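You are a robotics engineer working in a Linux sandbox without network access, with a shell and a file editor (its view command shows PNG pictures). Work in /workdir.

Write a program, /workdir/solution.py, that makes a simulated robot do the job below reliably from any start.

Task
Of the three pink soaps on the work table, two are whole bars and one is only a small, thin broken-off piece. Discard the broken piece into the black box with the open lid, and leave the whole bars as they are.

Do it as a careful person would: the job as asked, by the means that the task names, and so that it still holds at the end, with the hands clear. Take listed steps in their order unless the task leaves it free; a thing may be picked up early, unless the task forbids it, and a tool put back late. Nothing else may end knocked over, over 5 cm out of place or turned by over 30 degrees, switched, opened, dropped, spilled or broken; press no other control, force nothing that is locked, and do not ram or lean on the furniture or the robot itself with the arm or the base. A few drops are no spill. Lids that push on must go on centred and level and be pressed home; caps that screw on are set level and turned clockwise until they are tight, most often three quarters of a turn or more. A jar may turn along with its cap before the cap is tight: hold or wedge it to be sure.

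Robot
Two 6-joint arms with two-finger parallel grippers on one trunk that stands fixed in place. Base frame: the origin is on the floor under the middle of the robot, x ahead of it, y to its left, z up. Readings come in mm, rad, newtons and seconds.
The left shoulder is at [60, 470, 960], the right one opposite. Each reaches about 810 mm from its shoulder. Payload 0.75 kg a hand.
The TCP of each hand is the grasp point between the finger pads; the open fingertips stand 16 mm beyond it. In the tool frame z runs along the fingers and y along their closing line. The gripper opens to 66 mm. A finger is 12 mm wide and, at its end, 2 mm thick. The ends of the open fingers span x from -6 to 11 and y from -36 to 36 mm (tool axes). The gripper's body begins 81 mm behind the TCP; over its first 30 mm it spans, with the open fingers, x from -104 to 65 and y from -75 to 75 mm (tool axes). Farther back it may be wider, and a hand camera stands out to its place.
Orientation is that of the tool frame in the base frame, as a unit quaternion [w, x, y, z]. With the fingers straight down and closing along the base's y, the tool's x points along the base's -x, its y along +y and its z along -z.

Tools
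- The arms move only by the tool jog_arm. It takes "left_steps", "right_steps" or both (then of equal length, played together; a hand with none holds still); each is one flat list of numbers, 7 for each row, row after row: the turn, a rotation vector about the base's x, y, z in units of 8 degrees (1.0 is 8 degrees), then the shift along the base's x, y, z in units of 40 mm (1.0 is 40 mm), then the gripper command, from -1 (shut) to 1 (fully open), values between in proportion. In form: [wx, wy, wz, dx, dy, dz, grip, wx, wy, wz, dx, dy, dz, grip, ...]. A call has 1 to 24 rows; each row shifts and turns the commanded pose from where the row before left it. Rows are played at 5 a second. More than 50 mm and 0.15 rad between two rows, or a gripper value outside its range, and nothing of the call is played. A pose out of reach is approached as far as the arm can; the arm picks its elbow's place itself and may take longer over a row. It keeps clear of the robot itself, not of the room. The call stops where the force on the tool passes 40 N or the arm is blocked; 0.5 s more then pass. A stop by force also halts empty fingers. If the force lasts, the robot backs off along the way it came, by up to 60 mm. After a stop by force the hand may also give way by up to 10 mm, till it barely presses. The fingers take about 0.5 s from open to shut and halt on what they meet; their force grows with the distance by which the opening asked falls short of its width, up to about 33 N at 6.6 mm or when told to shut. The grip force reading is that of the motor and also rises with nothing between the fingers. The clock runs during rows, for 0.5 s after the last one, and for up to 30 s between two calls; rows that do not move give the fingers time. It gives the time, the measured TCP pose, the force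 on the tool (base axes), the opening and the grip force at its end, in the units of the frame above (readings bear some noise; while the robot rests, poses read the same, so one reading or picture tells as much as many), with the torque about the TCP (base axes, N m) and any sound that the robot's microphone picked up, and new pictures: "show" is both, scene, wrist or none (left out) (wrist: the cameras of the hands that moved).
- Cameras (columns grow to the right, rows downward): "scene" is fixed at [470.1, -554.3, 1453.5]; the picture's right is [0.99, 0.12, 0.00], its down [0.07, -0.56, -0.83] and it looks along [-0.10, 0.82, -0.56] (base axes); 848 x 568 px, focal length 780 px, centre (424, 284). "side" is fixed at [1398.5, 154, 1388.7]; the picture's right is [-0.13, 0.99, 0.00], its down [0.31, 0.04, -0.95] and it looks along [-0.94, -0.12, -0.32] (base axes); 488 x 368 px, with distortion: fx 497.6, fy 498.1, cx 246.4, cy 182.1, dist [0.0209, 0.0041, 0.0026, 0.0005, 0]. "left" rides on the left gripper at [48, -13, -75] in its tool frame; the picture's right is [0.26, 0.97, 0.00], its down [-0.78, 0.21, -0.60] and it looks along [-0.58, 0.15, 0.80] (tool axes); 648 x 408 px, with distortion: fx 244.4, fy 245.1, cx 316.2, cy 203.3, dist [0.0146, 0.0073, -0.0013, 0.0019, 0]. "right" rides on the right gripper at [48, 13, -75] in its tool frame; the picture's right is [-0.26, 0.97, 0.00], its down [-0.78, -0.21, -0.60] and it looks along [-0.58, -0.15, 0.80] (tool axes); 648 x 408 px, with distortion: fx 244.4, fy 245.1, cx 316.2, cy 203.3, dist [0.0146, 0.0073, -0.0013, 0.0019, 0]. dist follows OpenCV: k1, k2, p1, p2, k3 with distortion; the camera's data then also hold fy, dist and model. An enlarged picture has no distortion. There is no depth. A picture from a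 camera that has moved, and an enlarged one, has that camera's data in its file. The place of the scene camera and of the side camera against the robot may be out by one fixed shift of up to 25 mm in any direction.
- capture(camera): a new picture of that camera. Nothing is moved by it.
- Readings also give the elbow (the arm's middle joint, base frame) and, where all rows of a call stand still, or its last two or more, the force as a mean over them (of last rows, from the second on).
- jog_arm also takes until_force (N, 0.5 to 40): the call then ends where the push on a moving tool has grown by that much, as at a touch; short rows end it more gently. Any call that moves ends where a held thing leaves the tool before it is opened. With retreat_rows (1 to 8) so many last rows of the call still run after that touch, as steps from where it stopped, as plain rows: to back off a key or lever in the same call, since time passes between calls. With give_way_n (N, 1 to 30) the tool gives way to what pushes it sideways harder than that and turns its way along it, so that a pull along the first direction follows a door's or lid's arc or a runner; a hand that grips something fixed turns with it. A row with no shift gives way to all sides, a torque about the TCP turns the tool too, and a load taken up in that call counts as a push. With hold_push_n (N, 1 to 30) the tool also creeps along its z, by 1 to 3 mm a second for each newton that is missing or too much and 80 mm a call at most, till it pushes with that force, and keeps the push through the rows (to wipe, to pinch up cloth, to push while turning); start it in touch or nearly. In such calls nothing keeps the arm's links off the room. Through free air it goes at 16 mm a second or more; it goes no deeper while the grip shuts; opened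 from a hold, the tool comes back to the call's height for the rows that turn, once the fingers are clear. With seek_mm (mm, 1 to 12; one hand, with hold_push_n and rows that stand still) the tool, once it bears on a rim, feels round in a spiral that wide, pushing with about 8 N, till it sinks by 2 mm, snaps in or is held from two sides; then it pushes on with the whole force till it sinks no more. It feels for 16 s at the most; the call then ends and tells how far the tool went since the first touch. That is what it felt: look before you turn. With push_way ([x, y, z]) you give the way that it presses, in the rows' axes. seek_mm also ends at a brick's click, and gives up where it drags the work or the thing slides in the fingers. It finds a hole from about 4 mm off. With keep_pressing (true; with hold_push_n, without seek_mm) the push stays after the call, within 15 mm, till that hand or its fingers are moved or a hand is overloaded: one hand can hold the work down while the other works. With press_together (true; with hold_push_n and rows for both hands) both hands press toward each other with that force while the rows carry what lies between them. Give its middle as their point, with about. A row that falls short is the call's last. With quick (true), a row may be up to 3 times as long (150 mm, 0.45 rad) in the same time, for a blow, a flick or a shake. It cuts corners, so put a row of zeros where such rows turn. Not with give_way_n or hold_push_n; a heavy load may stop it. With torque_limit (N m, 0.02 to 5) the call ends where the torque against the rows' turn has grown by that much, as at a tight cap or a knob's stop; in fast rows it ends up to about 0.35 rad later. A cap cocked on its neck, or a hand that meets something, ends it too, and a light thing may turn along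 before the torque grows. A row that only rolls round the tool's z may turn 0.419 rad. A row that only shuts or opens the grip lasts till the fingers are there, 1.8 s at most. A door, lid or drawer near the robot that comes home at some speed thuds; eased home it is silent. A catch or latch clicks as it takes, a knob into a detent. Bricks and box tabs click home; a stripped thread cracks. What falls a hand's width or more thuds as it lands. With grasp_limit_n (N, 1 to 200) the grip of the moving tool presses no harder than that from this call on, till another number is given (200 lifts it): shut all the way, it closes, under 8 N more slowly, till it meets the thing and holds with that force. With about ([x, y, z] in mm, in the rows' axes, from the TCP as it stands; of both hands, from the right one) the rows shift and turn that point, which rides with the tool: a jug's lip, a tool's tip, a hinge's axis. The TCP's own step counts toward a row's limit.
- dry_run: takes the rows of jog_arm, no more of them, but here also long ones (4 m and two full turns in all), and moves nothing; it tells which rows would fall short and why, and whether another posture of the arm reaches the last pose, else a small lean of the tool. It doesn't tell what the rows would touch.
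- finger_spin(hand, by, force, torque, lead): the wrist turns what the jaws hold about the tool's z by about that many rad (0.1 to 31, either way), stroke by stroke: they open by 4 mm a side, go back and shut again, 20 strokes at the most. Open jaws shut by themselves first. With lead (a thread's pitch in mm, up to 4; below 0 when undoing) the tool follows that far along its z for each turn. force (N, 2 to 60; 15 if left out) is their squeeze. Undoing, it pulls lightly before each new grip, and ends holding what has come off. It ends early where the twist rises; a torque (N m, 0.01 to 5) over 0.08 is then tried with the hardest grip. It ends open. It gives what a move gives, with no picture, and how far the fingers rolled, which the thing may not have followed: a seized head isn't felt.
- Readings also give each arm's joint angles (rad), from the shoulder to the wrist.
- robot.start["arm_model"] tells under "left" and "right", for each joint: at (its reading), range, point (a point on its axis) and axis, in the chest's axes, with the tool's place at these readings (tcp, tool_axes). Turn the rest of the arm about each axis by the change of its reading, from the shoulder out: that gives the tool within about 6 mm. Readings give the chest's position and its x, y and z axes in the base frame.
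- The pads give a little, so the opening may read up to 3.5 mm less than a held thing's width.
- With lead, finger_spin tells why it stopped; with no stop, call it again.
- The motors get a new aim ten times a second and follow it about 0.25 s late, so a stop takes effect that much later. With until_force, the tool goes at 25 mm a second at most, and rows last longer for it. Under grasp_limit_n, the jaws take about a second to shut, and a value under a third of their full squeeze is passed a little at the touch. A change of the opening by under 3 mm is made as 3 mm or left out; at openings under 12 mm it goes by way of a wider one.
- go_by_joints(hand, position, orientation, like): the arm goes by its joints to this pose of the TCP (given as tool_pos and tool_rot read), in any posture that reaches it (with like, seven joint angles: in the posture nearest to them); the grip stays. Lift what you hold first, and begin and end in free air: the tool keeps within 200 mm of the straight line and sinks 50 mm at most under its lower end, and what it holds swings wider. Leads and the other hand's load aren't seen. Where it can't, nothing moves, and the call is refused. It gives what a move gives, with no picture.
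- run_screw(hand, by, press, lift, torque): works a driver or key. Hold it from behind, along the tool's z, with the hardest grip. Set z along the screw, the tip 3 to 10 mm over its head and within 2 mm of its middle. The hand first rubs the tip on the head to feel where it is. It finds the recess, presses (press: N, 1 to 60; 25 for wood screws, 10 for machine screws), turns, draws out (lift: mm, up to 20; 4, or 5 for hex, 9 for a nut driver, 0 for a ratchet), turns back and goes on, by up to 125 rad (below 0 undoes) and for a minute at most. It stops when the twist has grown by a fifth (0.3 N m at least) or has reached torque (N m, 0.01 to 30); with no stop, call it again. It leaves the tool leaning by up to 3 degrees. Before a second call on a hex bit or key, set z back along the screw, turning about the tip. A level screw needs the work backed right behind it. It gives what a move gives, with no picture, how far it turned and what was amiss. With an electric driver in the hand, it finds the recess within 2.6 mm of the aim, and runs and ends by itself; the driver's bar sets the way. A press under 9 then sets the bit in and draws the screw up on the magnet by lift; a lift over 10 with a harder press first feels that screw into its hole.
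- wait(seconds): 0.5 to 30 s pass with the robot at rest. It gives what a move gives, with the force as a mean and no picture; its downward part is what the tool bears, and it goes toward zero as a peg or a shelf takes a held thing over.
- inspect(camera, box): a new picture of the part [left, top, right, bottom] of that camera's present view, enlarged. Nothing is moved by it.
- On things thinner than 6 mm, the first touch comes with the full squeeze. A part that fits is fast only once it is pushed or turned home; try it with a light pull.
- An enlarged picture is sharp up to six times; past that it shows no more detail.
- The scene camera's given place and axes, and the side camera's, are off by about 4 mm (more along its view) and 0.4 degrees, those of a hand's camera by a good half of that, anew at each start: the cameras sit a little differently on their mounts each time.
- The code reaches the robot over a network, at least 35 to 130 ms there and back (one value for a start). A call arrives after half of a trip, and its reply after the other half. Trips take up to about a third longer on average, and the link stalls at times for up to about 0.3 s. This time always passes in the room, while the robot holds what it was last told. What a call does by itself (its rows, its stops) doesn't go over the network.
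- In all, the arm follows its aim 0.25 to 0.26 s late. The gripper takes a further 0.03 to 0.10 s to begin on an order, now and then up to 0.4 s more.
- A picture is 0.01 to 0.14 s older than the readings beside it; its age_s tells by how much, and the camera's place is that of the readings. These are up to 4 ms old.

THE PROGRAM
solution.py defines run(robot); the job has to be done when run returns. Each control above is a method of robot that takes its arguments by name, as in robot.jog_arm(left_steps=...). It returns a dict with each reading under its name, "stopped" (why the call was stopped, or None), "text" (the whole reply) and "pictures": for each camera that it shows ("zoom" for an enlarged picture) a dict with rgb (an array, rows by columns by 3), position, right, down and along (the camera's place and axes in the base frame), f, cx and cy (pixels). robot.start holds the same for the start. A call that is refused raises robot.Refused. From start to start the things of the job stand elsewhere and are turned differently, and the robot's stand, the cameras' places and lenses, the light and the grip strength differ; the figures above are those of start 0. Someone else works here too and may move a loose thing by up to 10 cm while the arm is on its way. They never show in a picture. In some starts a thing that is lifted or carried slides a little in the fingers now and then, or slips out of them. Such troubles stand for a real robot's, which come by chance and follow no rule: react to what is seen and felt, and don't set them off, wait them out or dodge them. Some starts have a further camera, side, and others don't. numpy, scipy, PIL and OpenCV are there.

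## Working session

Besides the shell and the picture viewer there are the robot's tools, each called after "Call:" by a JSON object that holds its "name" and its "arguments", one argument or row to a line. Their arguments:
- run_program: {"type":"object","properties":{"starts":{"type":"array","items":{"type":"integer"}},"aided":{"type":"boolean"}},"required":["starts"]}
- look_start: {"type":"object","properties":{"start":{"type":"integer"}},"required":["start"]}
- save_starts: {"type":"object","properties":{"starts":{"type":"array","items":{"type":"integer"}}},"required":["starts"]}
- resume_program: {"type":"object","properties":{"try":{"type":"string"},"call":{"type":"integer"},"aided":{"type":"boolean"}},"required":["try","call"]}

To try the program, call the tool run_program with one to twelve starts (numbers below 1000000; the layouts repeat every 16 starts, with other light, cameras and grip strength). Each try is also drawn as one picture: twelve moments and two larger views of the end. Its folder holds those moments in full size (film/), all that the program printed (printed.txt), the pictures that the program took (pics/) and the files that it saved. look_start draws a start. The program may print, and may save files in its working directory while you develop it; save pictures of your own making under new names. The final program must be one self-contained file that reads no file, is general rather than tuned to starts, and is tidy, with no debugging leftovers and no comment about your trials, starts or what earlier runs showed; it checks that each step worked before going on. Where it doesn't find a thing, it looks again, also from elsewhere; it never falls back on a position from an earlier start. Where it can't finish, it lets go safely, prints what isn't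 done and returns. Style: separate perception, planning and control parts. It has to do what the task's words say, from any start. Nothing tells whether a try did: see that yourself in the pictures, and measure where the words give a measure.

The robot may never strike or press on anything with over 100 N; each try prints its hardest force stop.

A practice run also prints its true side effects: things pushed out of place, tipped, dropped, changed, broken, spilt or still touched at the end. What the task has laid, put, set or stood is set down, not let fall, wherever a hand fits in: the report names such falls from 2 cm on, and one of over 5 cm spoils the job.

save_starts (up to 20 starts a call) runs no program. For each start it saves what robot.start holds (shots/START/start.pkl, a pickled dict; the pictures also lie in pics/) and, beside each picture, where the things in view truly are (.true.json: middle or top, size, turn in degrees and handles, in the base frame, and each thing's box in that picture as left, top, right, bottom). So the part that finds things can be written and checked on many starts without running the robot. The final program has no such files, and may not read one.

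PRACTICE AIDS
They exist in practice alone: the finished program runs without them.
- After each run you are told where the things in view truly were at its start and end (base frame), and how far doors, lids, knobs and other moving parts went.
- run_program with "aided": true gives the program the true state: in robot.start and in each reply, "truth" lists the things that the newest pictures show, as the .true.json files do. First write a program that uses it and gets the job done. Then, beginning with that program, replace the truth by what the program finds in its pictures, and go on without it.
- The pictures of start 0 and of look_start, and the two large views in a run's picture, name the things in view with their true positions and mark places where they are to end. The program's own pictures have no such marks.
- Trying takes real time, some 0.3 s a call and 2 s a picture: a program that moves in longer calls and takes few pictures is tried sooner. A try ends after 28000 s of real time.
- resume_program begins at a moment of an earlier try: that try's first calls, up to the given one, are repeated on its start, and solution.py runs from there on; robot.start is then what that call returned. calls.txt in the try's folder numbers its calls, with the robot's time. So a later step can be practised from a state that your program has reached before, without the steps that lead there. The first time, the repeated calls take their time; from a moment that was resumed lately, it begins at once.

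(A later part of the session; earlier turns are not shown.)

```bash
cd /workdir && cat src/c_plan.py
```

```text
# ======================================================================================
# Planning
# ======================================================================================

IMPOSSIBLE = 100.0      # the cost from which a plan is not used
TIP_HEIGHT = 1.5        # of the fingertips over the table in a grasp
STANDOFF = 70.0         # from how far a plan's pose is approached in a straight line
RELEASE_GAP = 12.0      # by how much the fingers open to let go
HANDOVER_COST = 4.0
STAND = Block.spanning((-250, 190), (-620, 620), (700, 920))
UNSEEN = Block.spanning((470, 900), (-600, 600), (TABLE_Z, TABLE_Z + 290))


def leaning(azimuth, tilt, slope):
    """Orientations with the fingers tilted from straight down toward the azimuth and their closing line sloped."""
    return Rotation.from_euler("ZYX", np.stack([azimuth, np.pi - tilt, slope], axis=-1)).as_matrix()


def skin(block, spacing=20.0):
    """Points all over a block's surface."""
    axes = [np.linspace(-1, 1, int(np.ceil(2 * half / spacing)) + 1) for half in block.half]
    grid = np.array(list(itertools.product(*axes)))
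    return block.centre + (grid[np.abs(grid).max(axis=1) == 1] * block.half) @ block.R.T


@dataclass(frozen=True)
class Gripper:
    """A hand with its fingers so far open, and the pose in the tool frame of the piece that it holds."""
    hand: str
    opening: float
    load: Pose = None

    @property
    def load_centre(self):
        return self.load.p + self.load.R @ PIECE.core

    def opened(self):
        return replace(self, opening=self.opening + RELEASE_GAP)

    def closed_on(self, piece):
        """The gripper once it has shut on a piece at this pose in the tool frame: the pads centre and align it."""
        axis = np.abs(piece.R[1, :2]).argmax()
        R = turn(np.cross(piece.R[:, axis] * np.sign(piece.R[1, axis]), (0, 1, 0))) @ piece.R
        centre = (piece.p + piece.R @ PIECE.core) * (1, 0, 1)
        return Gripper(self.hand, PIECE_SIZE[axis], Pose(centre - R @ PIECE.core, R))

    def spheres(self):
        """Centres in the tool frame and radii of spheres that stand for the hand and its load."""
        levels = np.linspace(FINGERTIP, FINGER_SECTIONS[-1, 0], 14)
        sections = np.array([np.interp(-levels, -FINGER_SECTIONS[:, 0], column) for column in FINGER_SECTIONS.T]).T
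        corners = np.vstack([finger_points(self.opening, side, sections) for side in (-1, 1)]).reshape(-1, 4, 3)
        fingers = np.vstack([corners.reshape(-1, 3), corners[:, 1::2].mean(axis=1)])
        body = np.vstack([skin(block) for block in HAND_BLOCKS + (HAND_CAMERA[self.hand],)])
        load = self.load.apply(PIECE.hulls[0][::2]) if self.load else np.zeros((0, 3))
        return (np.vstack([fingers, body, load]),
                np.r_[2 * ramp(fingers[:, 2], 0, -40), np.full(len(body), 9.0), np.zeros(len(load))])


@dataclass(frozen=True)
class Plan:
    """A pose of the tool, in the frame of the thing that it is aimed at (if any), and the way out from it."""
    cost: float
    gripper: Gripper
    target: str
    tool: Pose
    rise: float = 0.0

    def pose(self, world, back=0.0):
        pose = world.things[self.target].pose.then(self.tool) if self.target else self.tool
        return pose.shifted(back * way_out(pose, self.rise))

    def carrying(self, gripper):
        """The same plan for a load that has moved in the fingers: the piece's middle stays where it was."""
        shift = self.tool.R @ (self.gripper.load_centre - gripper.load_centre)
        return replace(self, gripper=gripper, tool=self.tool.shifted(shift))


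def way_out(poses, rise):
    """The direction in which a hand withdraws: back along its fingers, and upward by that share."""
    return unit(rise * UP - poses.R[..., 2])


def cheapest(plans):
    return min(plans, key=lambda plan: plan.cost)


def minimise(cost, low, high, count, refined):
    """The best parameters between two bounds and their cost, by random search that narrows down."""
    low, high = np.array(low, float), np.array(high, float)
    tries = np.vstack([(low + high) / 2, RNG.uniform(low, high, (count, len(low)))])
    costs = cost(tries)
    for scale, kept in ((0.1, 16), (0.07, 12), (0.05, 8), (0.03, 5), (0.02, 3), (0.01, 2)):
        keep = np.argsort(costs)[:kept]
        near = tries[RNG.choice(keep, refined)] + scale * (high - low) * RNG.standard_normal((refined, len(low)))
        near = np.clip(near, low, high)
        tries, costs = np.vstack([tries[keep], near]), np.r_[costs[keep], cost(near)]
    return tries[[costs.argmin()]], float(costs.min())


def shortfall(value, enough, least):
    """A cost that is 0 while there is enough, 1 at the least that will do, and impossible beyond."""
    share = np.maximum((value - enough) / (least - enough), 0)
    return np.where(share > 1, IMPOSSIBLE * share, share ** 2)


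class Planner:
    """Chooses poses of the hands, as they truly are to stand, within reach and clear of everything."""

    def __init__(self, world):
        self.world = world
        self.failed = []      # hands and poses that did not work, and are shunned

    def strain(self, hand, poses):
        """The cost of being near the end of the arm's reach or of a joint's travel."""
        arm, (shift, angles) = self.world.arms[hand], self.world.joint_errors(hand)
        poses = poses.shifted(-shift)
        return (2 * shortfall(arm.stretch(poses), 0.88, 0.975)
                + shortfall(arm.slack(arm.joints(poses) - angles), 0.35, 0.06))

    def clearance(self, gripper, poses, working=False):
        """The least distance of the hand and the forearm from the things, for a stack of poses.

        A working hand may come up to the piece, and with its fingers and its load down to the table.
        """
        arm, (centres, radii) = self.world.arms[gripper.hand], gripper.spheres()
        wrists, elbows = arm.wrist(poses), arm.elbow(arm.joints(poses))
        forearm = wrists[:, None] + np.linspace(0, 1, 8)[:, None] * (elbows - wrists)[:, None]
        points = np.concatenate([poses.apply(centres), forearm], axis=1)
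        radii = np.r_[radii, np.full(8, LINK_RADIUS)]
        gaps = np.minimum((points[..., 2] - TABLE_Z - radii + 40 * (radii < 5) * working).min(axis=1), 40)
        things = self.world.things
        obstacles = [(block, 8 * (name == "machine")) for name, thing in things.items()
                     if name != "piece" or not (working or gripper.load) for block in thing.blocks()]
        obstacles += [(STAND, 0)] + [(UNSEEN, 0)] * ("box" not in things)
        low, high = points.min(axis=1) - 50, points.max(axis=1) + 50
        for block, margin in obstacles:
            corners = block.corners()
            near = ((high > corners.min(axis=0)) & (low < corners.max(axis=0))).all(axis=1)
            gaps[near] = np.minimum(gaps[near], (block.distance(points[near]) - radii).min(axis=1) - margin)
        return gaps

    def approach_cost(self, gripper, poses, costs=0.0, rise=0.0, least=1.0):
        """Add the cost of reach and clearance, at these poses and on the straight way in to them."""
        out = STANDOFF * way_out(poses, rise)
        costs = costs + self.strain(gripper.hand, poses) + 0.3 * self.strain(gripper.hand, poses.shifted(out))
        for hand, pose in self.failed:
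            if hand == gripper.hand:
                costs += 1.5 * np.exp(-((pose.step_to(poses) / np.repeat([80, 0.4], 3)) ** 2).sum(axis=1))
        for share, weight in ((0, 3), (1, 1), (0.5, 0.5), (0.2, 0.5)):
            live = costs < IMPOSSIBLE
            costs[~live] += 50 * IMPOSSIBLE
            if live.any():
                gaps = self.clearance(gripper, poses.shifted(share * out)[live], working=True)
                costs[live] += weight * shortfall(gaps, least + 11 + 8 * share, least + 4 * share)
        return costs

    @staticmethod
    def _grasp_poses(piece, quarter, x):
        """Tool poses round a piece for rows of: tilt, skew, slope of the closing line, shift along the piece."""
        tilt, skew, slope, along = x.T
        R = leaning(piece.yaw + quarter * np.pi / 2 + skew, tilt, slope)
        poses = Pose(piece.core + along[:, None] * np.cross(R[..., 1], UP) - 1.5 * R[..., 0], R)
        tips = np.vstack([finger_points(PIECE_SIZE[1 - quarter % 2], side, FINGER_SECTIONS[:2]) for side in (-1, 1)])
        lowest = poses.apply(tips)[..., 2].min(axis=1)
        return poses.backed(((piece.p[2] + TIP_HEIGHT - lowest) / -R[:, 2, 2])[:, None])

    def grasp(self, hand, piece):
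        """The best grasp of a piece that lies there: across its width if that can be done, else along it."""
        plans = []
        for quarter in range(4):
            for room, price in ((20, 0.0), (12, 0.8)):
                gripper = Gripper(hand, PIECE_SIZE[1 - quarter % 2] + room)

                def cost(x):
                    awkward = ((x / (0.7, 0.17, 0.1, 6)) ** 2).sum(axis=1)
                    return self.approach_cost(gripper, self._grasp_poses(piece, quarter, x), awkward)

                x, value = minimise(cost, (-0.6, -0.2, -0.14, -6), (0.9, 0.2, 0.14, 6), 100, 16)
                tool = piece.pose.relative(self._grasp_poses(piece, quarter, x)[0])
                plans.append(Plan(value + price + 0.7 * (quarter % 2), gripper, "piece", tool))
                if value < 0.8:
                    break
        return cheapest(plans)

    def fall_room(self, pieces):
        """How much room the piece has on every side if it falls into the box from these poses."""
        outline = self.world.things["box"].pose.local(pieces.apply(PIECE.hulls[0][::2]))
        room = (BOX_MOUTH - np.abs(outline[..., :2])).min(axis=-1)
        return np.minimum(room, np.interp(outline[..., 2], *LID_FACE) - outline[..., 1]).min(axis=-1)

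    def release(self, gripper):
        """The best pose from which to let the piece into the box: low, well over the mouth, the box in sight."""
        box, rise = self.world.things["box"], 0.6
        outward = box.p - self.world.arms[gripper.hand].shoulder
        view = self.world.views[gripper.hand]
        marks = box.pose.apply(np.vstack([BOX_BODY.corners(), BOX_LID.corners()[::2]]))

        def poses(x):
            R = leaning(np.arctan2(outward[1], outward[0]) + x[:, 0], x[:, 1], x[:, 2])
            return Pose(box.pose.apply(x[:, 3:] + BOX_SIZE * UP) - R @ gripper.load_centre, R)

        def cost(x):
            tools = poses(x)
            costs = (2 * shortfall(self.fall_room(tools.then(gripper.load)), 14, 4) + (x[:, 2] / 0.3) ** 2
                     + (x[:, 5] + 10) / 30 + 0.3 * ramp(np.abs(x[:, 1]), 0.8, 1.6))
            live = costs + self.strain(gripper.hand, tools) < IMPOSSIBLE
            cameras = tools.shifted(STANDOFF / 2 * way_out(tools, rise))[live].then(view.mount.relative(view.read))
            costs[live] += 1.5 * ramp(view.shows(marks, cameras).mean(axis=1), 0.5, 0.0)
            return self.approach_cost(gripper.opened(), tools, costs, rise, 4.0)

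        x, value = minimise(cost, (-3.6, -1.6, -0.4, -18, -18, -10), (3.6, 1.6, 0.4, 18, 2, 120), 30000, 300)
        return Plan(value, gripper, "box", box.pose.relative(poses(x)[0]), rise)

    def set_down(self, gripper, taker):
        """The best free place, among the things on the table, at which to lay the piece for a hand to take."""
        places = np.array([thing.p[:2] for thing in self.world.things.values()], np.float32)
        area = cv2.convexHull(places)[:, 0]
        tool, waiting = gripper.load.inverse(), Gripper(taker, PIECE_SIZE[1] + 20)

        def poses(x):
            return Pose(np.c_[x[:, :2], np.full(len(x), TABLE_Z)], turn(x[:, 2:3] * UP))

        def cost(x):
            pieces = poses(x)
            R = leaning(x[:, 2] + np.pi * (x[:, 4] > 0), x[:, 3], 0 * x[:, 3])
            takes = Pose(pieces.p + (FINGERTIP + 2) * UP, R)
            costs = (x[:, 3] / 0.7) ** 2 + IMPOSSIBLE * ~inside_polygon(area, x[:, :2])
            return self.approach_cost(waiting, takes, self.approach_cost(gripper.opened(), pieces.then(tool), costs))

        x, value = minimise(cost, (*area.min(axis=0), -3.3, -0.3, -1), (*area.max(axis=0), 3.3, 0.8, 1), 3000, 80)
        return Plan(value, gripper, None, poses(x)[0].then(tool))

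    def choose(self):
        """The grasp to begin with, at the cost of the whole job, and its release (None: the other hand's)."""
        grasps = [self.grasp(hand, self.world.things["piece"]) for hand in HANDS]
        releases = [self.release(grasp.gripper.closed_on(grasp.tool.inverse())) for grasp in grasps]
        options = [(replace(grasp, cost=grasp.cost + release.cost), release)
                   for grasp, release in zip(grasps, releases)]
        first = cheapest(grasps)
        options.append((replace(first, cost=first.cost + HANDOVER_COST + cheapest(releases).cost), None))
        return min(options, key=lambda option: option[0].cost)

    def still_good(self, plan):
        """Whether a plan can be carried out with the things where they are now seen."""
        pose = plan.pose(self.world)[None]
        gripper = plan.gripper.opened() if plan.gripper.load else plan.gripper
        shift = self.world.joint_errors(gripper.hand)[0]
        return (self.world.arms[gripper.hand].stretch(pose.shifted(-shift))[0] < 0.985
                and self.clearance(gripper, pose, working=True)[0] > 0
                and (not plan.rise or self.fall_room(pose.then(gripper.load))[0] > 2))

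    def viewpoint(self, gripper, spots, here):
        """The cost and the pose from which a hand's camera sees most spots; high up while a tall thing is unknown."""
        hand, view = gripper.hand, self.world.views[gripper.hand]
        lowest = 110 if {"box", "machine"} <= set(self.world.things) else 310
        camera, middle = view.mount.relative(view.read), spots.mean(axis=0)
        reach = spots.std(axis=0) + (200, 200, 0)

        def poses(x):
            return Pose(x[:, :3], leaning(x[:, 3], x[:, 4], 0 * x[:, 4]))

        def cost(x):
            tools = poses(x)
            way = here.step_to(tools)
            costs = 0.3 * self.strain(hand, tools) + np.linalg.norm(way / np.repeat([600, 4], 3), axis=1)
            costs[self.strain(hand, tools) > IMPOSSIBLE] += 2 * IMPOSSIBLE
            live = costs < IMPOSSIBLE
            costs[live] += 6 * (1 - self.world.visible(hand, spots, tools[live].then(camera)).mean(axis=1))
            live &= costs <= np.sort(costs)[min(200, len(costs) - 1)]
            costs[~live] += IMPOSSIBLE
            costs[live] += shortfall(self.clearance(gripper, tools[live]), 35, 20)
            return costs

        x, value = minimise(cost, (*(middle - reach)[:2], TABLE_Z + lowest, -3.6, -1.1),
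                            (*(middle + reach)[:2], TABLE_Z + 350, 3.6, 1.1), 8000, 150)
        return value, poses(x)[0]

    def escape(self, gripper, here):
        """The best pose to draw back to in a straight line from a tight place."""
        ends = [here.shifted(STANDOFF * way_out(here, rise)) for rise in (0.6, 0.0, 1.5, 6.0)]

        def cost(end):
            gaps = self.clearance(gripper, here.line_to(end)[20::35], working=True)
            return min(self.strain(gripper.hand, end[None])[0], 10) - np.sqrt(np.maximum(gaps, 0)).sum() \
                - 0.1 * min(end.p[2] - here.p[2], 50)

        return min(ends, key=cost)

    def route(self, gripper, start, goal):
        """A smooth way between two poses as they are read, and whether it keeps clear."""
        arm, (shift, angles) = self.world.arms[gripper.hand], self.world.joint_errors(gripper.hand)
        first, last = arm.joints(start), arm.joints(goal)

        def ways(bulges, count, errors=0):
            t = np.linspace(0, 1, count)[:, None]
            line = arm.pose(first + t * (last - first) + errors)
            bows = 4 * t * (1 - t) * ((1 - t) * bulges[:, None, :3] + t * bulges[:, None, 3:])
            return Pose((line.p + bows).reshape(-1, 3), np.tile(line.R, (len(bulges), 1, 1)))

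        def survey(bulges, count):
            return (self.clearance(gripper, ways(bulges, count, angles).shifted(shift)).reshape(-1, count),
                    arm.stretch(ways(bulges, count)).reshape(-1, count))

        def cost(bulges):
            gaps, stretch = survey(bulges, 16)
            return (((np.maximum(35 - gaps, 0) / 10) ** 3).mean(axis=1) + (bulges ** 2).sum(axis=1) / 100 ** 2
                    + 20 * (ramp(stretch, 0.96, 1.0) ** 2).sum(axis=1))

        bulge = np.zeros((1, 6))
        if cost(bulge)[0] > 0.15:
            bulge = minimise(cost, (-130, -130, -40) * 2, (130, 130, 180) * 2, 80, 24)[0]
        gaps, stretch = (values[0] for values in survey(bulge, 50))
        clear = gaps.min() > min(gaps[0] - 2, gaps[-1] - 2, 10) and stretch.max() < max(0.985, stretch[0] + 0.003)
        return ways(bulge, 200), clear
```

```bash
cd /workdir && cat src/d_ctrl.py src/e_job.py
```

```text
# ======================================================================================
# Control
# ======================================================================================

ROW_UNITS = np.array([40.0] * 3 + [np.radians(8)] * 3)
FAST, CARRY, SLOW = 0.9, 0.7, 0.25      # the longest row, in the units of a row
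LIFT_LEAD = 22.0                        # by how much the aim has to lead a rising hand, against friction


class Setback(Exception):
    """A step did not work."""


class Change(Setback):
    """A step did not work because a thing has moved."""


class Arms:
    """Moves the arms, and keeps the newest readings and what each hand was last told."""

    def __init__(self, robot, world):
        self.robot, self.world, self.reading = robot, world, robot.start
        self.aim = {hand: self.read(hand) for hand in HANDS}
        self.grip = {hand: 2 * min(self.opening(hand) / FULL_OPENING, 1.0) - 1 for hand in HANDS}

    def read(self, hand):
        return tool_pose(self.reading, hand)

    def pose(self, hand):
        return self.world.true_pose(hand, self.read(hand))

    def opening(self, hand):
        return self.reading[hand + "_gripper_width"]

    def _jog(self, steps, show="none"):
        """Play rows of shifts and turns, given for each hand that takes part."""
        rows = {hand + "_steps": np.c_[np.roll(step / ROW_UNITS, 3, axis=1), np.full(len(step), self.grip[hand])]
                .ravel().tolist() for hand, step in steps.items()}
        try:
            self.reading = self.robot.jog_arm(show=show, **rows)
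        except self.robot.Refused as refusal:
            raise Setback(f"a move was refused ({refusal})") from refusal
        for hand, step in steps.items():
            for row in step:
                self.aim[hand] = self.aim[hand].stepped(row)
            if self.reading["stopped"] or np.linalg.norm(self.aim[hand].p - self.read(hand).p) > 60:
                self.aim[hand] = self.read(hand)
        if self.reading["stopped"]:
            raise Setback(f"the arm stopped ({self.reading['stopped']})")

    def _lead(self, hand, path, pace):
        """Lead the hand's aim along a dense path that begins at it, starting and ending gently."""
        steps = path[:-1].step_to(path[1:]) / ROW_UNITS
        lengths = np.maximum(np.linalg.norm(steps[:, :3], axis=1), np.linalg.norm(steps[:, 3:], axis=1))
        done = np.r_[0, np.cumsum(lengths + 1e-9)]
        rows = max(2, np.ceil(1.3 * done[-1] / pace))
        calls = int(np.ceil(rows / 23))
        speeds = np.minimum(np.sin(np.linspace(0, np.pi, int(np.ceil(rows / calls)) + 2)[1:-1]), 0.6)
        for call in range(calls):
            marks = (call + np.r_[0, np.cumsum(speeds)] / speeds.sum()) / calls * done[-1]
            stops = path[np.abs(done - marks[:, None]).argmin(axis=1)]
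            self._jog({hand: np.vstack([stops[:-1].step_to(stops[1:]), np.zeros(6)])})

    def follow(self, hand, path, pace):
        """Move along a dense path of poses as they are read, which begins where the hand is."""
        lag = self.read(hand).step_to(self.aim[hand])
        leads = [np.clip(lag[2], 0, LIFT_LEAD)]
        for rise in np.diff(path.p[:, 2]):
            leads.append(np.clip(leads[-1] + 3 * rise, 0, LIFT_LEAD))
        lag[2] -= leads[0]
        self._lead(hand, path.stepped(np.linspace(1, 0, len(leads))[:, None] * lag).shifted(np.outer(leads, UP)), pace)

    def settle(self, hand, goal, tolerance, press):
        """Bring the hand straight to a true pose, making up for friction.  Returns whether it had to move.

        press: how much farther down it is told to go if it stays above the goal.
        """
        goal = self.world.read_pose(hand, goal)
        lowest = self.aim[hand].p[2] + min(goal.p[2] - self.read(hand).p[2], 0) - press
        for attempt in range(7):
            miss = self.read(hand).step_to(goal)
            miss[2] = max(miss[2], lowest - self.aim[hand].p[2])
            if np.linalg.norm(miss[:3]) < tolerance and np.linalg.norm(miss[3:]) < 0.015 * tolerance:
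                return attempt > 0
            self._lead(hand, self.aim[hand].line_to(self.aim[hand].stepped(miss)), SLOW)
        return True

    def set_opening(self, hand, opening):
        self.grip[hand] = float(np.clip(2 * opening / FULL_OPENING - 1, -1, 1))
        self._jog({hand: np.zeros((3, 6))})

    def pictures(self, cameras):
        """New pictures of these cameras, of which one at least is a hand's, with the robot at rest."""
        hands = [camera for camera in cameras if camera in HANDS]
        self._jog({hand: np.zeros((1, 6)) for hand in hands}, "wrist")
        return {camera: (self.reading if camera in hands else self.robot.capture(camera=camera))["pictures"][camera]
                for camera in cameras}

# ======================================================================================
# The job
# ======================================================================================

ROUNDS = 20
PATIENCE = 4      # how often the same setback is put up with
EMPTY = 6.0       # an opening under which shut fingers hold nothing
LOOKOUTS = {"left": Pose(np.array([270.0, 310, 1140]), leaning(-0.6, 0.25, 0.0)),
            "right": Pose(np.array([270.0, -310, 1140]), leaning(0.9, 0.25, 0.0))}


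class Job:
    """Find the piece, pick it up, let it into the box and see it there; after a setback, go on from what is seen."""

    def __init__(self, robot):
        self.world = World(robot.start)
        self.planner = Planner(self.world)
        self.arms = Arms(robot, self.world)
        self.fixed = [camera for camera in robot.start["pictures"] if camera not in HANDS]
        self.hand = None          # the hand that worked last
        self.held = None          # the gripper that holds the piece
        self.source = None        # the plan that lays the piece back where it was last taken from
        self.aimed = None         # the hand and the pose that are being approached
        self.looked = []          # the hands whose cameras took part in the last look
        self.parked = set()

    # ---- looking ----

    def on_table(self):
        return [name for name in SHAPES if not (self.held and name == "piece")]

    def take_in(self, pictures, thorough=False):
        views = {camera: self.world.view(camera, picture, self.arms.reading) for camera, picture in pictures.items()}
        if self.held:
            self.follow_load(views)
        self.world.observe(list(views.values()), self.on_table(), thorough)
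        self.looked = [camera for camera in views if camera in HANDS]

    def follow_load(self, views):
        """See where the piece sits in the fingers, unless the box hides part of it, and leave it out of the views."""
        tool, view = self.arms.pose(self.held.hand), views[self.held.hand]
        around = tool.then(self.held.load).apply(PIECE.core + 1.5 * (PIECE.hulls[0] - PIECE.core))
        if self.world.unblocked(view.frame.p[None], around).all():
            self.held = replace(self.held, load=fit_load(view, self.held.load))
        for view in views.values():
            view.hide(tool.then(self.held.load).apply(PIECE.hulls[0]))

    def look(self, *cameras, thorough=False):
        pictures = self.arms.pictures(cameras)
        if self.lost_hold():
            raise Change("the piece slipped out of the fingers")
        self.take_in(pictures, thorough)

    def lost_hold(self):
        lost = self.held is not None and self.arms.opening(self.held.hand) < EMPTY
        if lost:
            self.held = None
        return lost

    def search(self, spots, found, tries):
        """Look at these spots from one place after another until found() holds."""
        for _ in range(tries):
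            for hand in self.looked:
                spots = spots[~self.world.visible(hand, spots)[0]]
            if found() or not len(spots):
                break
            options = {hand: self.planner.viewpoint(self.gripper(hand), spots, self.arms.pose(hand))
                       for hand in ([self.held.hand] if self.held else HANDS)}
            hand = min(options, key=lambda name: options[name][0])
            if options[hand][0] >= IMPOSSIBLE:
                break
            self.take_turn(hand)
            self.travel(hand, options[hand][1])
            self.look("scene", hand, thorough=True)
        return found()

    def survey(self, wanted):
        """Look over the table with every camera, and from further places while a wanted thing is missing."""
        for hand in HANDS:
            if not self.gripper(hand).load:
                self.park(hand)
        self.look(*self.fixed, *HANDS, thorough=True)
        self.search(table_top(45), lambda: set(wanted) <= set(self.world.things), 4)
        for name in ("box", "piece"):
            if name in wanted and name not in self.world.things:
                raise Setback(f"the {name} is nowhere to be seen")

    def seen_in_box(self):
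        return "box" in self.world.things and any(self.world.pink_in_box(hand) > 200 for hand in self.looked)

    def seen_on_table(self):
        return max(self.world.sight(camera, "piece") for camera in ("scene", *self.looked)) > 0.3

    def discarded(self):
        """Find the piece.  True if it lies in the box, False if on the table."""
        inside = False
        if self.hand:
            self.back_out(self.hand)
            self.arms.set_opening(self.hand, FULL_OPENING)
            self.look("scene", self.hand, thorough=True)
        if self.hand and "box" in self.world.things:
            if self.seen_on_table():
                return False
            inside = self.source and self.search(box_floor(self.world.things["box"], 10), self.seen_in_box, 3)
        self.survey([] if inside else self.on_table())
        return inside and not self.seen_on_table()

    # ---- moving ----

    def gripper(self, hand):
        return self.held if self.held and self.held.hand == hand else Gripper(hand, self.arms.opening(hand))

    def back_out(self, hand):
        """Draw a hand straight back if it is close to anything."""
        here = self.arms.pose(hand)
        if self.planner.clearance(self.gripper(hand), here[None])[0] < 18:
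            goal = self.world.read_pose(hand, self.planner.escape(self.gripper(hand), here))
            self.arms.follow(hand, self.arms.read(hand).line_to(goal), 2 * SLOW)

    def travel(self, hand, goal):
        self.parked.discard(hand)
        path, clear = self.planner.route(self.gripper(hand), self.arms.read(hand), self.world.read_pose(hand, goal))
        if not clear:
            raise Setback(f"the {hand} hand has no clear way")
        self.arms.follow(hand, path, CARRY if self.held else FAST)

    def park(self, hand):
        if hand not in self.parked:
            self.back_out(hand)
            self.travel(hand, LOOKOUTS[hand])
            self.parked.add(hand)

    def take_turn(self, hand):
        """Give one hand the room over the table."""
        self.park(other_hand(hand))
        self.back_out(hand)
        self.hand = hand

    def updated(self, plan, goal):
        """The plan as it stands after a new look, if its target is still there and there is still room."""
        if plan.target:
            change = goal.step_to(plan.pose(self.world)) if plan.target in self.world.things else np.full(6, np.inf)
            if np.linalg.norm(change[:3]) > 15 or np.linalg.norm(change[3:]) > 0.3:
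                raise Change(f"the {plan.target} is no longer where it was")
        if plan.target == "piece" and self.world.sight(plan.gripper.hand, "piece") < 0.1:
            raise Setback("the hand's camera does not show the piece")
        plan = plan.carrying(self.held) if self.held else plan
        if not self.planner.still_good(plan):
            raise Setback("there is less room than was planned for")
        return plan

    def approach(self, plan, tolerance):
        """Bring the hand to a plan's pose in stages, and correct it after each by what its camera shows."""
        hand, goal = plan.gripper.hand, plan.pose(self.world)
        self.aimed = (hand, goal)
        self.travel(hand, plan.pose(self.world, STANDOFF))
        moved = True
        for back in (STANDOFF, 32, 12, 0, 0, 0):
            if moved:
                self.look("scene", hand)
                plan = self.updated(plan, goal)
                goal = plan.pose(self.world)
            moved = self.arms.settle(hand, plan.pose(self.world, back), tolerance + back / 14, 30.0 if back else 3.0)
            if not moved and not back:
                break
        if np.linalg.norm(goal.p - self.arms.pose(hand).p) > 2.5 * tolerance:
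            raise Setback(f"the {hand} hand did not get to its place")

    # ---- the steps ----

    def pick(self, grasp):
        hand = grasp.gripper.hand
        self.take_turn(hand)
        self.arms.set_opening(hand, grasp.gripper.opening)
        self.approach(grasp, 2.0)
        tool = self.arms.pose(hand)
        holding = grasp.gripper.closed_on(tool.relative(self.world.things["piece"].pose))
        self.arms.set_opening(hand, 0.0)
        if not 10 < self.arms.opening(hand) < PIECE_SIZE[0] + 3:
            self.arms.set_opening(hand, grasp.gripper.opening)
            raise Setback("the fingers did not close on the piece")
        self.held = replace(holding, opening=self.arms.opening(hand) + 1.5)
        self.source = Plan(0.0, self.held, None, tool)
        self.back_out(hand)
        self.look("scene", hand)

    def let_go(self, plan):
        self.approach(plan.carrying(self.held), 2.5)
        hand, opening, self.held = self.held.hand, self.held.opened().opening, None
        self.arms.set_opening(hand, opening)

    def work(self):
        """One round of the job.  Returns whether it is done."""
        if self.held:
            self.back_out(self.hand)
            self.look("scene", self.hand, thorough=True)
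            if "box" not in self.world.things:
                self.survey(["box"])
            release = self.planner.release(self.held)
        elif self.discarded():
            return True
        else:
            grasp, release = self.planner.choose()
            if grasp.cost >= IMPOSSIBLE:
                self.hand = None
                raise Setback("no hand can get at both the piece and the box")
            self.pick(grasp)
        if not release or release.cost >= IMPOSSIBLE:
            release = self.planner.set_down(self.held, other_hand(self.hand))
        if release.cost >= IMPOSSIBLE:
            self.let_go(self.source)
            raise Setback("the hand can reach neither the box nor a place for the other hand")
        self.let_go(release)
        return False

    def withdraw(self):
        """Lay the piece back if it is still held, and bring both hands clear.  Returns True."""
        if self.held:
            self.back_out(self.hand)
            self.let_go(self.source)
        for hand in HANDS:
            self.park(hand)
        return True

    def persist(self, step):
        """Repeat a step until it returns True or the same setback keeps coming.  Returns whether it did."""
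        setbacks = Counter()
        for _ in range(ROUNDS):
            self.aimed = None
            try:
                if step():
                    return True
            except Setback as setback:
                print(f"Setback: {setback}.")
                if not self.lost_hold() and self.aimed and not isinstance(setback, Change):
                    self.planner.failed.append(self.aimed)
                setbacks[str(setback)] += 1
                if setbacks[str(setback)] == PATIENCE:
                    break
        return False

    def run(self):
        for camera in (*self.fixed, *HANDS):
            self.take_in({camera: self.arms.reading["pictures"][camera]})
        if self.persist(self.work):
            print("Done: the broken piece lies in the box, and the hands are clear.")
            return
        clear = self.persist(self.withdraw)
        print("Not done: the broken piece was not seen in the box." + ("" if clear else " The hands are not clear."))


def run(robot):
    Job(robot).run()
```

```bash
cd /workdir && cat dev/hook.py dev/replay.py dev/acc.py dev/show.py dev/t5.py dev/ed.py dev/build.sh; ls runs
```

```text
# ---- development logging ----
import pickle as _pickle, time as _time, traceback as _tb
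_LOG = []
_NOTES = []
_S = {}
np.set_printoptions(precision=1, suppress=True, linewidth=200)
def _note(*a):
    _NOTES.append("%6.1f " % _S.get("t", 0) + " ".join(("%.2f" % x) if isinstance(x, float) else str(x) for x in a))
_jog0, _obs0, _run0 = Arms._jog, World.observe, run
def _jog(self, steps, show="none"):
    try:
        _jog0(self, steps, show)
    finally:
        _S["t"] = self.reading["time_s"]; _S["arms"] = self
        _LOG.append(("jog", {h: s.copy() for h, s in steps.items()}, {h: (a.p, a.R) for h, a in self.aim.items()},
                     {k: v for k, v in self.reading.items() if k != "pictures"},
                     {h: (self.pose(h).p, self.pose(h).R) for h in HANDS}))
Arms._jog = _jog
_pic0 = Arms.pictures
def _pictures(self, cameras):
    out = _pic0(self, cameras)
    _S["k"] = _S.get("k", 0) + 1
    _LOG.append(("pics", {c: {**p, "rgb": cv2.imencode(".png", np.ascontiguousarray(p["rgb"]))[1]} for c, p in out.items()},
                 {k: v for k, v in self.reading.items() if k != "pictures"}))
    return out
Arms.pictures = _pictures
def _doubt(self, hand, read, name):
    rows = self._mapping(hand, read)[:3] - self._mapping(name)[:3]
    return float(np.sqrt(np.linalg.eigvalsh(rows @ self._covariance @ rows.T)[-1]))
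_loo0 = World._loosen
def _loosen(self, name, spread):
    if name in ("scene", "side") or (name in HANDS and spread[0] > 10): _note("AFRESH", name)
    _loo0(self, name, spread)
World._loosen = _loosen
def _observe(self, views, names=tuple(SHAPES), thorough=False):
    t0 = _time.process_time(); before = dict(self.things)
    _obs0(self, views, names, thorough)
    job = _S["job"]
    _LOG.append(("obs", [(v.camera, v.frame.p, v.frame.R, v.offset.shift, v.offset.rotvec, np.packbits(v.open)) for v in views],
                 {n: (t.p.copy(), t.yaw) for n, t in self.things.items()}, list(names), thorough, _time.process_time() - t0,
                 job.held and (job.held.hand, job.held.load.p, job.held.load.R), {h: (job.arms.pose(h).p, job.arms.pose(h).R) for h in HANDS}))
    h = [v for v in views if v.camera in HANDS]
    _note("look", _S.get("k", 0), "".join(v.camera[0] for v in views), "T" if thorough else "-", "%.1fs" % (_time.process_time() - t0),
          "new", [n for n, t in self.things.items() if before.get(n) is not t], "gone", [n for n in before if n not in self.things],
          " ".join("%s:%s" % (n[0] + n[-1], "/".join("%.2f" % self.sight(v.camera, n) for v in views)) for n in ("piece", "box", "machine") if n in self.things),
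          "doubt", " ".join("%.1f" % _doubt(self, v.camera, v.mount, n) for v in h for n in ("piece", "box") if n in self.things))
World.observe = _observe
def _wrap(cls, name, show):
    f = getattr(cls, name)
    def g(*a, **k):
        t0 = _time.process_time(); out = f(*a, **k)
        _note(name, "%.1fs" % (_time.process_time() - t0), *show(a, out)); return out
    setattr(cls, name, g)
def _plan(a, p):
    P = p.pose(a[0].world); h = p.gripper.hand
    return (h, "cost", p.cost, "open %.0f tilt %.0f" % (p.gripper.opening, np.degrees(np.arccos(-P.R[2, 2]))), "cam", "up" if P.R[2, 0] > 0 else "down", "rel", p.tool.p,
            "str", float(a[0].world.arms[h].stretch(P)), "clr", float(a[0].clearance(p.gripper, P[None], True)[0]))
for _n in ("grasp", "release", "set_down"): _wrap(Planner, _n, _plan)
_wrap(Planner, "choose", lambda a, o: (o[0].gripper.hand, o[0].cost, "direct" if o[1] else "RELAY"))
_wrap(Planner, "viewpoint", lambda a, o: (a[1].hand, len(a[2]), o[0], o[1].p))
_wrap(Planner, "route", lambda a, o: (a[1].hand, o[1], "len %.0f" % np.linalg.norm(np.diff(o[0].p, axis=0), axis=1).sum(), "clr", float(a[0].clearance(a[1], Pose(np.array([a[0].world.true_pose(a[1].hand, o[0][i]).p for i in range(0, 200, 8)]), np.array([a[0].world.true_pose(a[1].hand, o[0][i]).R for i in range(0, 200, 8)]))).min())))
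_wrap(World, "pink_in_box", lambda a, o: (a[1], o, "of", 4 * int(a[0].visible(a[1], box_floor(a[0].things["box"], 2.0)).sum())))
_wrap(Arms, "settle", lambda a, o: (o, "miss", a[0].pose(a[1]).step_to(a[2]) * [1, 1, 1, 57, 57, 57], "F", np.array(a[0].reading[a[1] + "_force"])))
_wrap(Arms, "set_opening", lambda a, o: (a[1], float(a[2]), float(a[0].opening(a[1]))))
_fl0 = fit_load
def fit_load(view, load):
    out = _fl0(view, load)
    if out is not load: _note("load", load.p + load.R @ PIECE.core, "->", out.p + out.R @ PIECE.core, "turned", np.degrees(load.step_to(out)[3:]))
    return out
_init0 = Job.__init__
def _init(self, robot):
    _init0(self, robot); _S["job"] = self
Job.__init__ = _init
_print0 = print
def print(*a):
    _note("PRINT", *a); _print0("[%.0f s]" % _S.get("t", 0), *a)
def run(robot):
    try:
        _run0(robot)
    except Exception:
        print(_tb.format_exc()[-900:])
    finally:
        _pickle.dump((robot.start, _LOG), open("log.pkl", "wb"))
        open("notes.txt", "w").write("\n".join(_NOTES) + "\n")
# replays the first looks of logged runs through the present perception
exec(open('/workdir/dev/runlib.py').read())
drop=sys.argv[1].split(','); N=int(sys.argv[2])
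for name in sys.argv[3:]:
    st,L=loadrun(name); w=World(st); T=truth(st)
    cams=[c for c in ('scene','side','left','right') if c in st['pictures'] and c not in drop]
    for c in cams: w.observe([w.view(c,st['pictures'][c],st)])
    print(name,'start',errors(w,T))
    P=[(e,L[i+1]) for i,e in enumerate(L[:-1]) if e[0]=='pics' and L[i+1][0]=='obs']
    for e,o in P[:N]:
        if o[6]: break
        vs=[w.view(c,p,e[2]) for c,p in e[1].items() if c not in drop]
        w.observe(vs,thorough=o[4]); T2=truth(e[2])
        T=T2+[t for t in T if t['name'] not in [u['name'] for u in T2] or 'bar' in t['name']]
        print('   t=%3.0f'%e[2]['time_s'],errors(w,T),'|',' '.join('%s:%s'%(n[0]+n[-1],'/'.join('%d'%round(10*w.sight(v.camera,n)) for v in vs)) for n in w.things),flush=True)
exec(open('/workdir/dev/runlib.py').read())
for name in sys.argv[1:]:
  st,L=loadrun(name); k=0; r=st; print('==',name)
  for e in L:
    if e[0]=='pics': k+=1; r=e[2]
    if e[0]!='obs': continue
    T=truth(r); tb=[t for t in T if t['name']=='cotton pad box']; tp=[t for t in T if t['name']=='soap end']
    est=e[2]; line='%2d t=%3.0f'%(k,r['time_s'])
    ref=[]
    for n,(p,y) in est.items():
        c=[np.array(t['centre'][:2]+[840.]) for t in T if t['name']=={'box':'cotton pad box'}.get(n,'soap bar' if 'bar' in n else '')]
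        if c:
            d=min((p-x for x in c),key=np.linalg.norm)
            if np.linalg.norm(d)<40: ref.append((n,d))
    if not ref: continue
    common=dict(ref).get('box',ref[0][1])
    line+=' box/common %s'%common
    if tb and 'box' in est: line+=' byaw %.1f'%((np.degrees(est['box'][1])-tb[0]['yaw']+180)%360-180)
    if tp:
        c=np.array(tp[0]['centre'])
        if e[6]:
            P=Pose(*e[7][e[6][0]]).then(Pose(*e[6][1:])); pc=P.apply(PIECE.core[None])[0]
            line+=' HELD err %s tilt est %.0f true %s'%(pc-c-common,np.degrees(np.arccos(abs(P.R[2,2]))),tp[0]['tilt'])
            if tb: line+=' true in box frame %s'%Thing(BOX,np.array(tb[0]['centre'][:2]+[840.]),np.radians(tb[0]['yaw'])).pose.local(c)
        elif 'piece' in est: line+=' piece err %s true %s %s'%(est['piece'][0]+[0,0,7]-c-common,c,tp[0]['tilt'])
        else: line+=' no piece; true %s'%c
    print(line)
exec(open('/workdir/dev/runlib.py').read())
st,L=loadrun(sys.argv[1]); cams=sys.argv[2].split(','); sel=eval(sys.argv[3]) if len(sys.argv)>3 else None
ims=[];k=0
for i,e in enumerate(L):
    if e[0]!='pics': continue
    k+=1
    if sel is not None and k not in sel: continue
    o=L[i+1] if i+1<len(L) and L[i+1][0]=='obs' else None
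    for c,p in e[1].items():
        if c not in cams: continue
        v=View(c,p,e[2]); th=[]
        if o:
            for vc,fp,fR,sh,rv,op in o[1]:
                if vc==c:
                    v.frame=Pose(fp,fR); th=[Thing(SHAPES[n],pp,y) for n,(pp,y) in o[2].items()]
                    v.open=np.unpackbits(op)[:v.open.size].reshape(v.open.shape)
        im=overlay(v,th)
        if o and o[6]:
            px=v.project(Pose(*o[7][o[6][0]]).then(Pose(*o[6][1:])).apply(PIECE.hulls[0]))[0]
            cv2.polylines(im,[cv2.convexHull(np.round(px*16).astype(np.int32))],True,(0,0,255),1,cv2.LINE_AA,4)
        im=cv2.resize(im,(648,408),interpolation=cv2.INTER_AREA)
        cv2.putText(im,'%d %s t=%.0f'%(k,c,e[2]['time_s']),(4,16),0,0.55,(0,255,255),2); ims.append(im)
sheet(ims,3 if len(ims)>4 else 2)
exec(open('/workdir/dev/lib.py').read())
import time
order=sys.argv[1].split(',')
for s in eval(sys.argv[2]):
    d,T=load(s); t0=time.time()
    w=World(d); out=[]
    for c in order:
        w.observe([w.view(c,d['pictures'][c],d)],thorough=False)
        out.append(c[:2]+':'+''.join(n[0]+n[-1]+' ' for n in w.things))
    w.observe([w.view(c,d['pictures'][c],d) for c in order],thorough=True)
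    print(s,'%.1fs'%(time.time()-t0),errors(w,T),'|',' '.join('%s:%s'%(n[0]+n[-1],'/'.join('%d'%round(10*w.sight(c,n)) for c in order)) for n in w.things),flush=True)
def edit(p,*pairs):
    p='/workdir/'+p
    s=open(p).read()
    for a,b in pairs:
        assert a in s,(p,a)
        s=s.replace(a,b,1)
    open(p,'w').write(s)
def between(p,a,b,new):
    p='/workdir/'+p
    s=open(p).read(); i=s.index(a); j=s.index(b,i) if b else len(s)
    open(p,'w').write(s[:i]+new+s[j:])
#!/bin/sh
cd /workdir && cat src/*.py > solution.py && [ "$1" = dev ] && cat dev/hook.py >> solution.py
python -m py_compile /workdir/solution.py && wc -l /workdir/solution.py
002_start0
003_start0
004_start0
004_start12
004_start5
005_start12
006_start7
007_start0
007_start13
008_start1
008_start2
008_start3
008_start4
008_start5
008_start6
010_start10
010_start11
010_start12
010_start14
010_start15
010_start2
010_start8
010_start9
```

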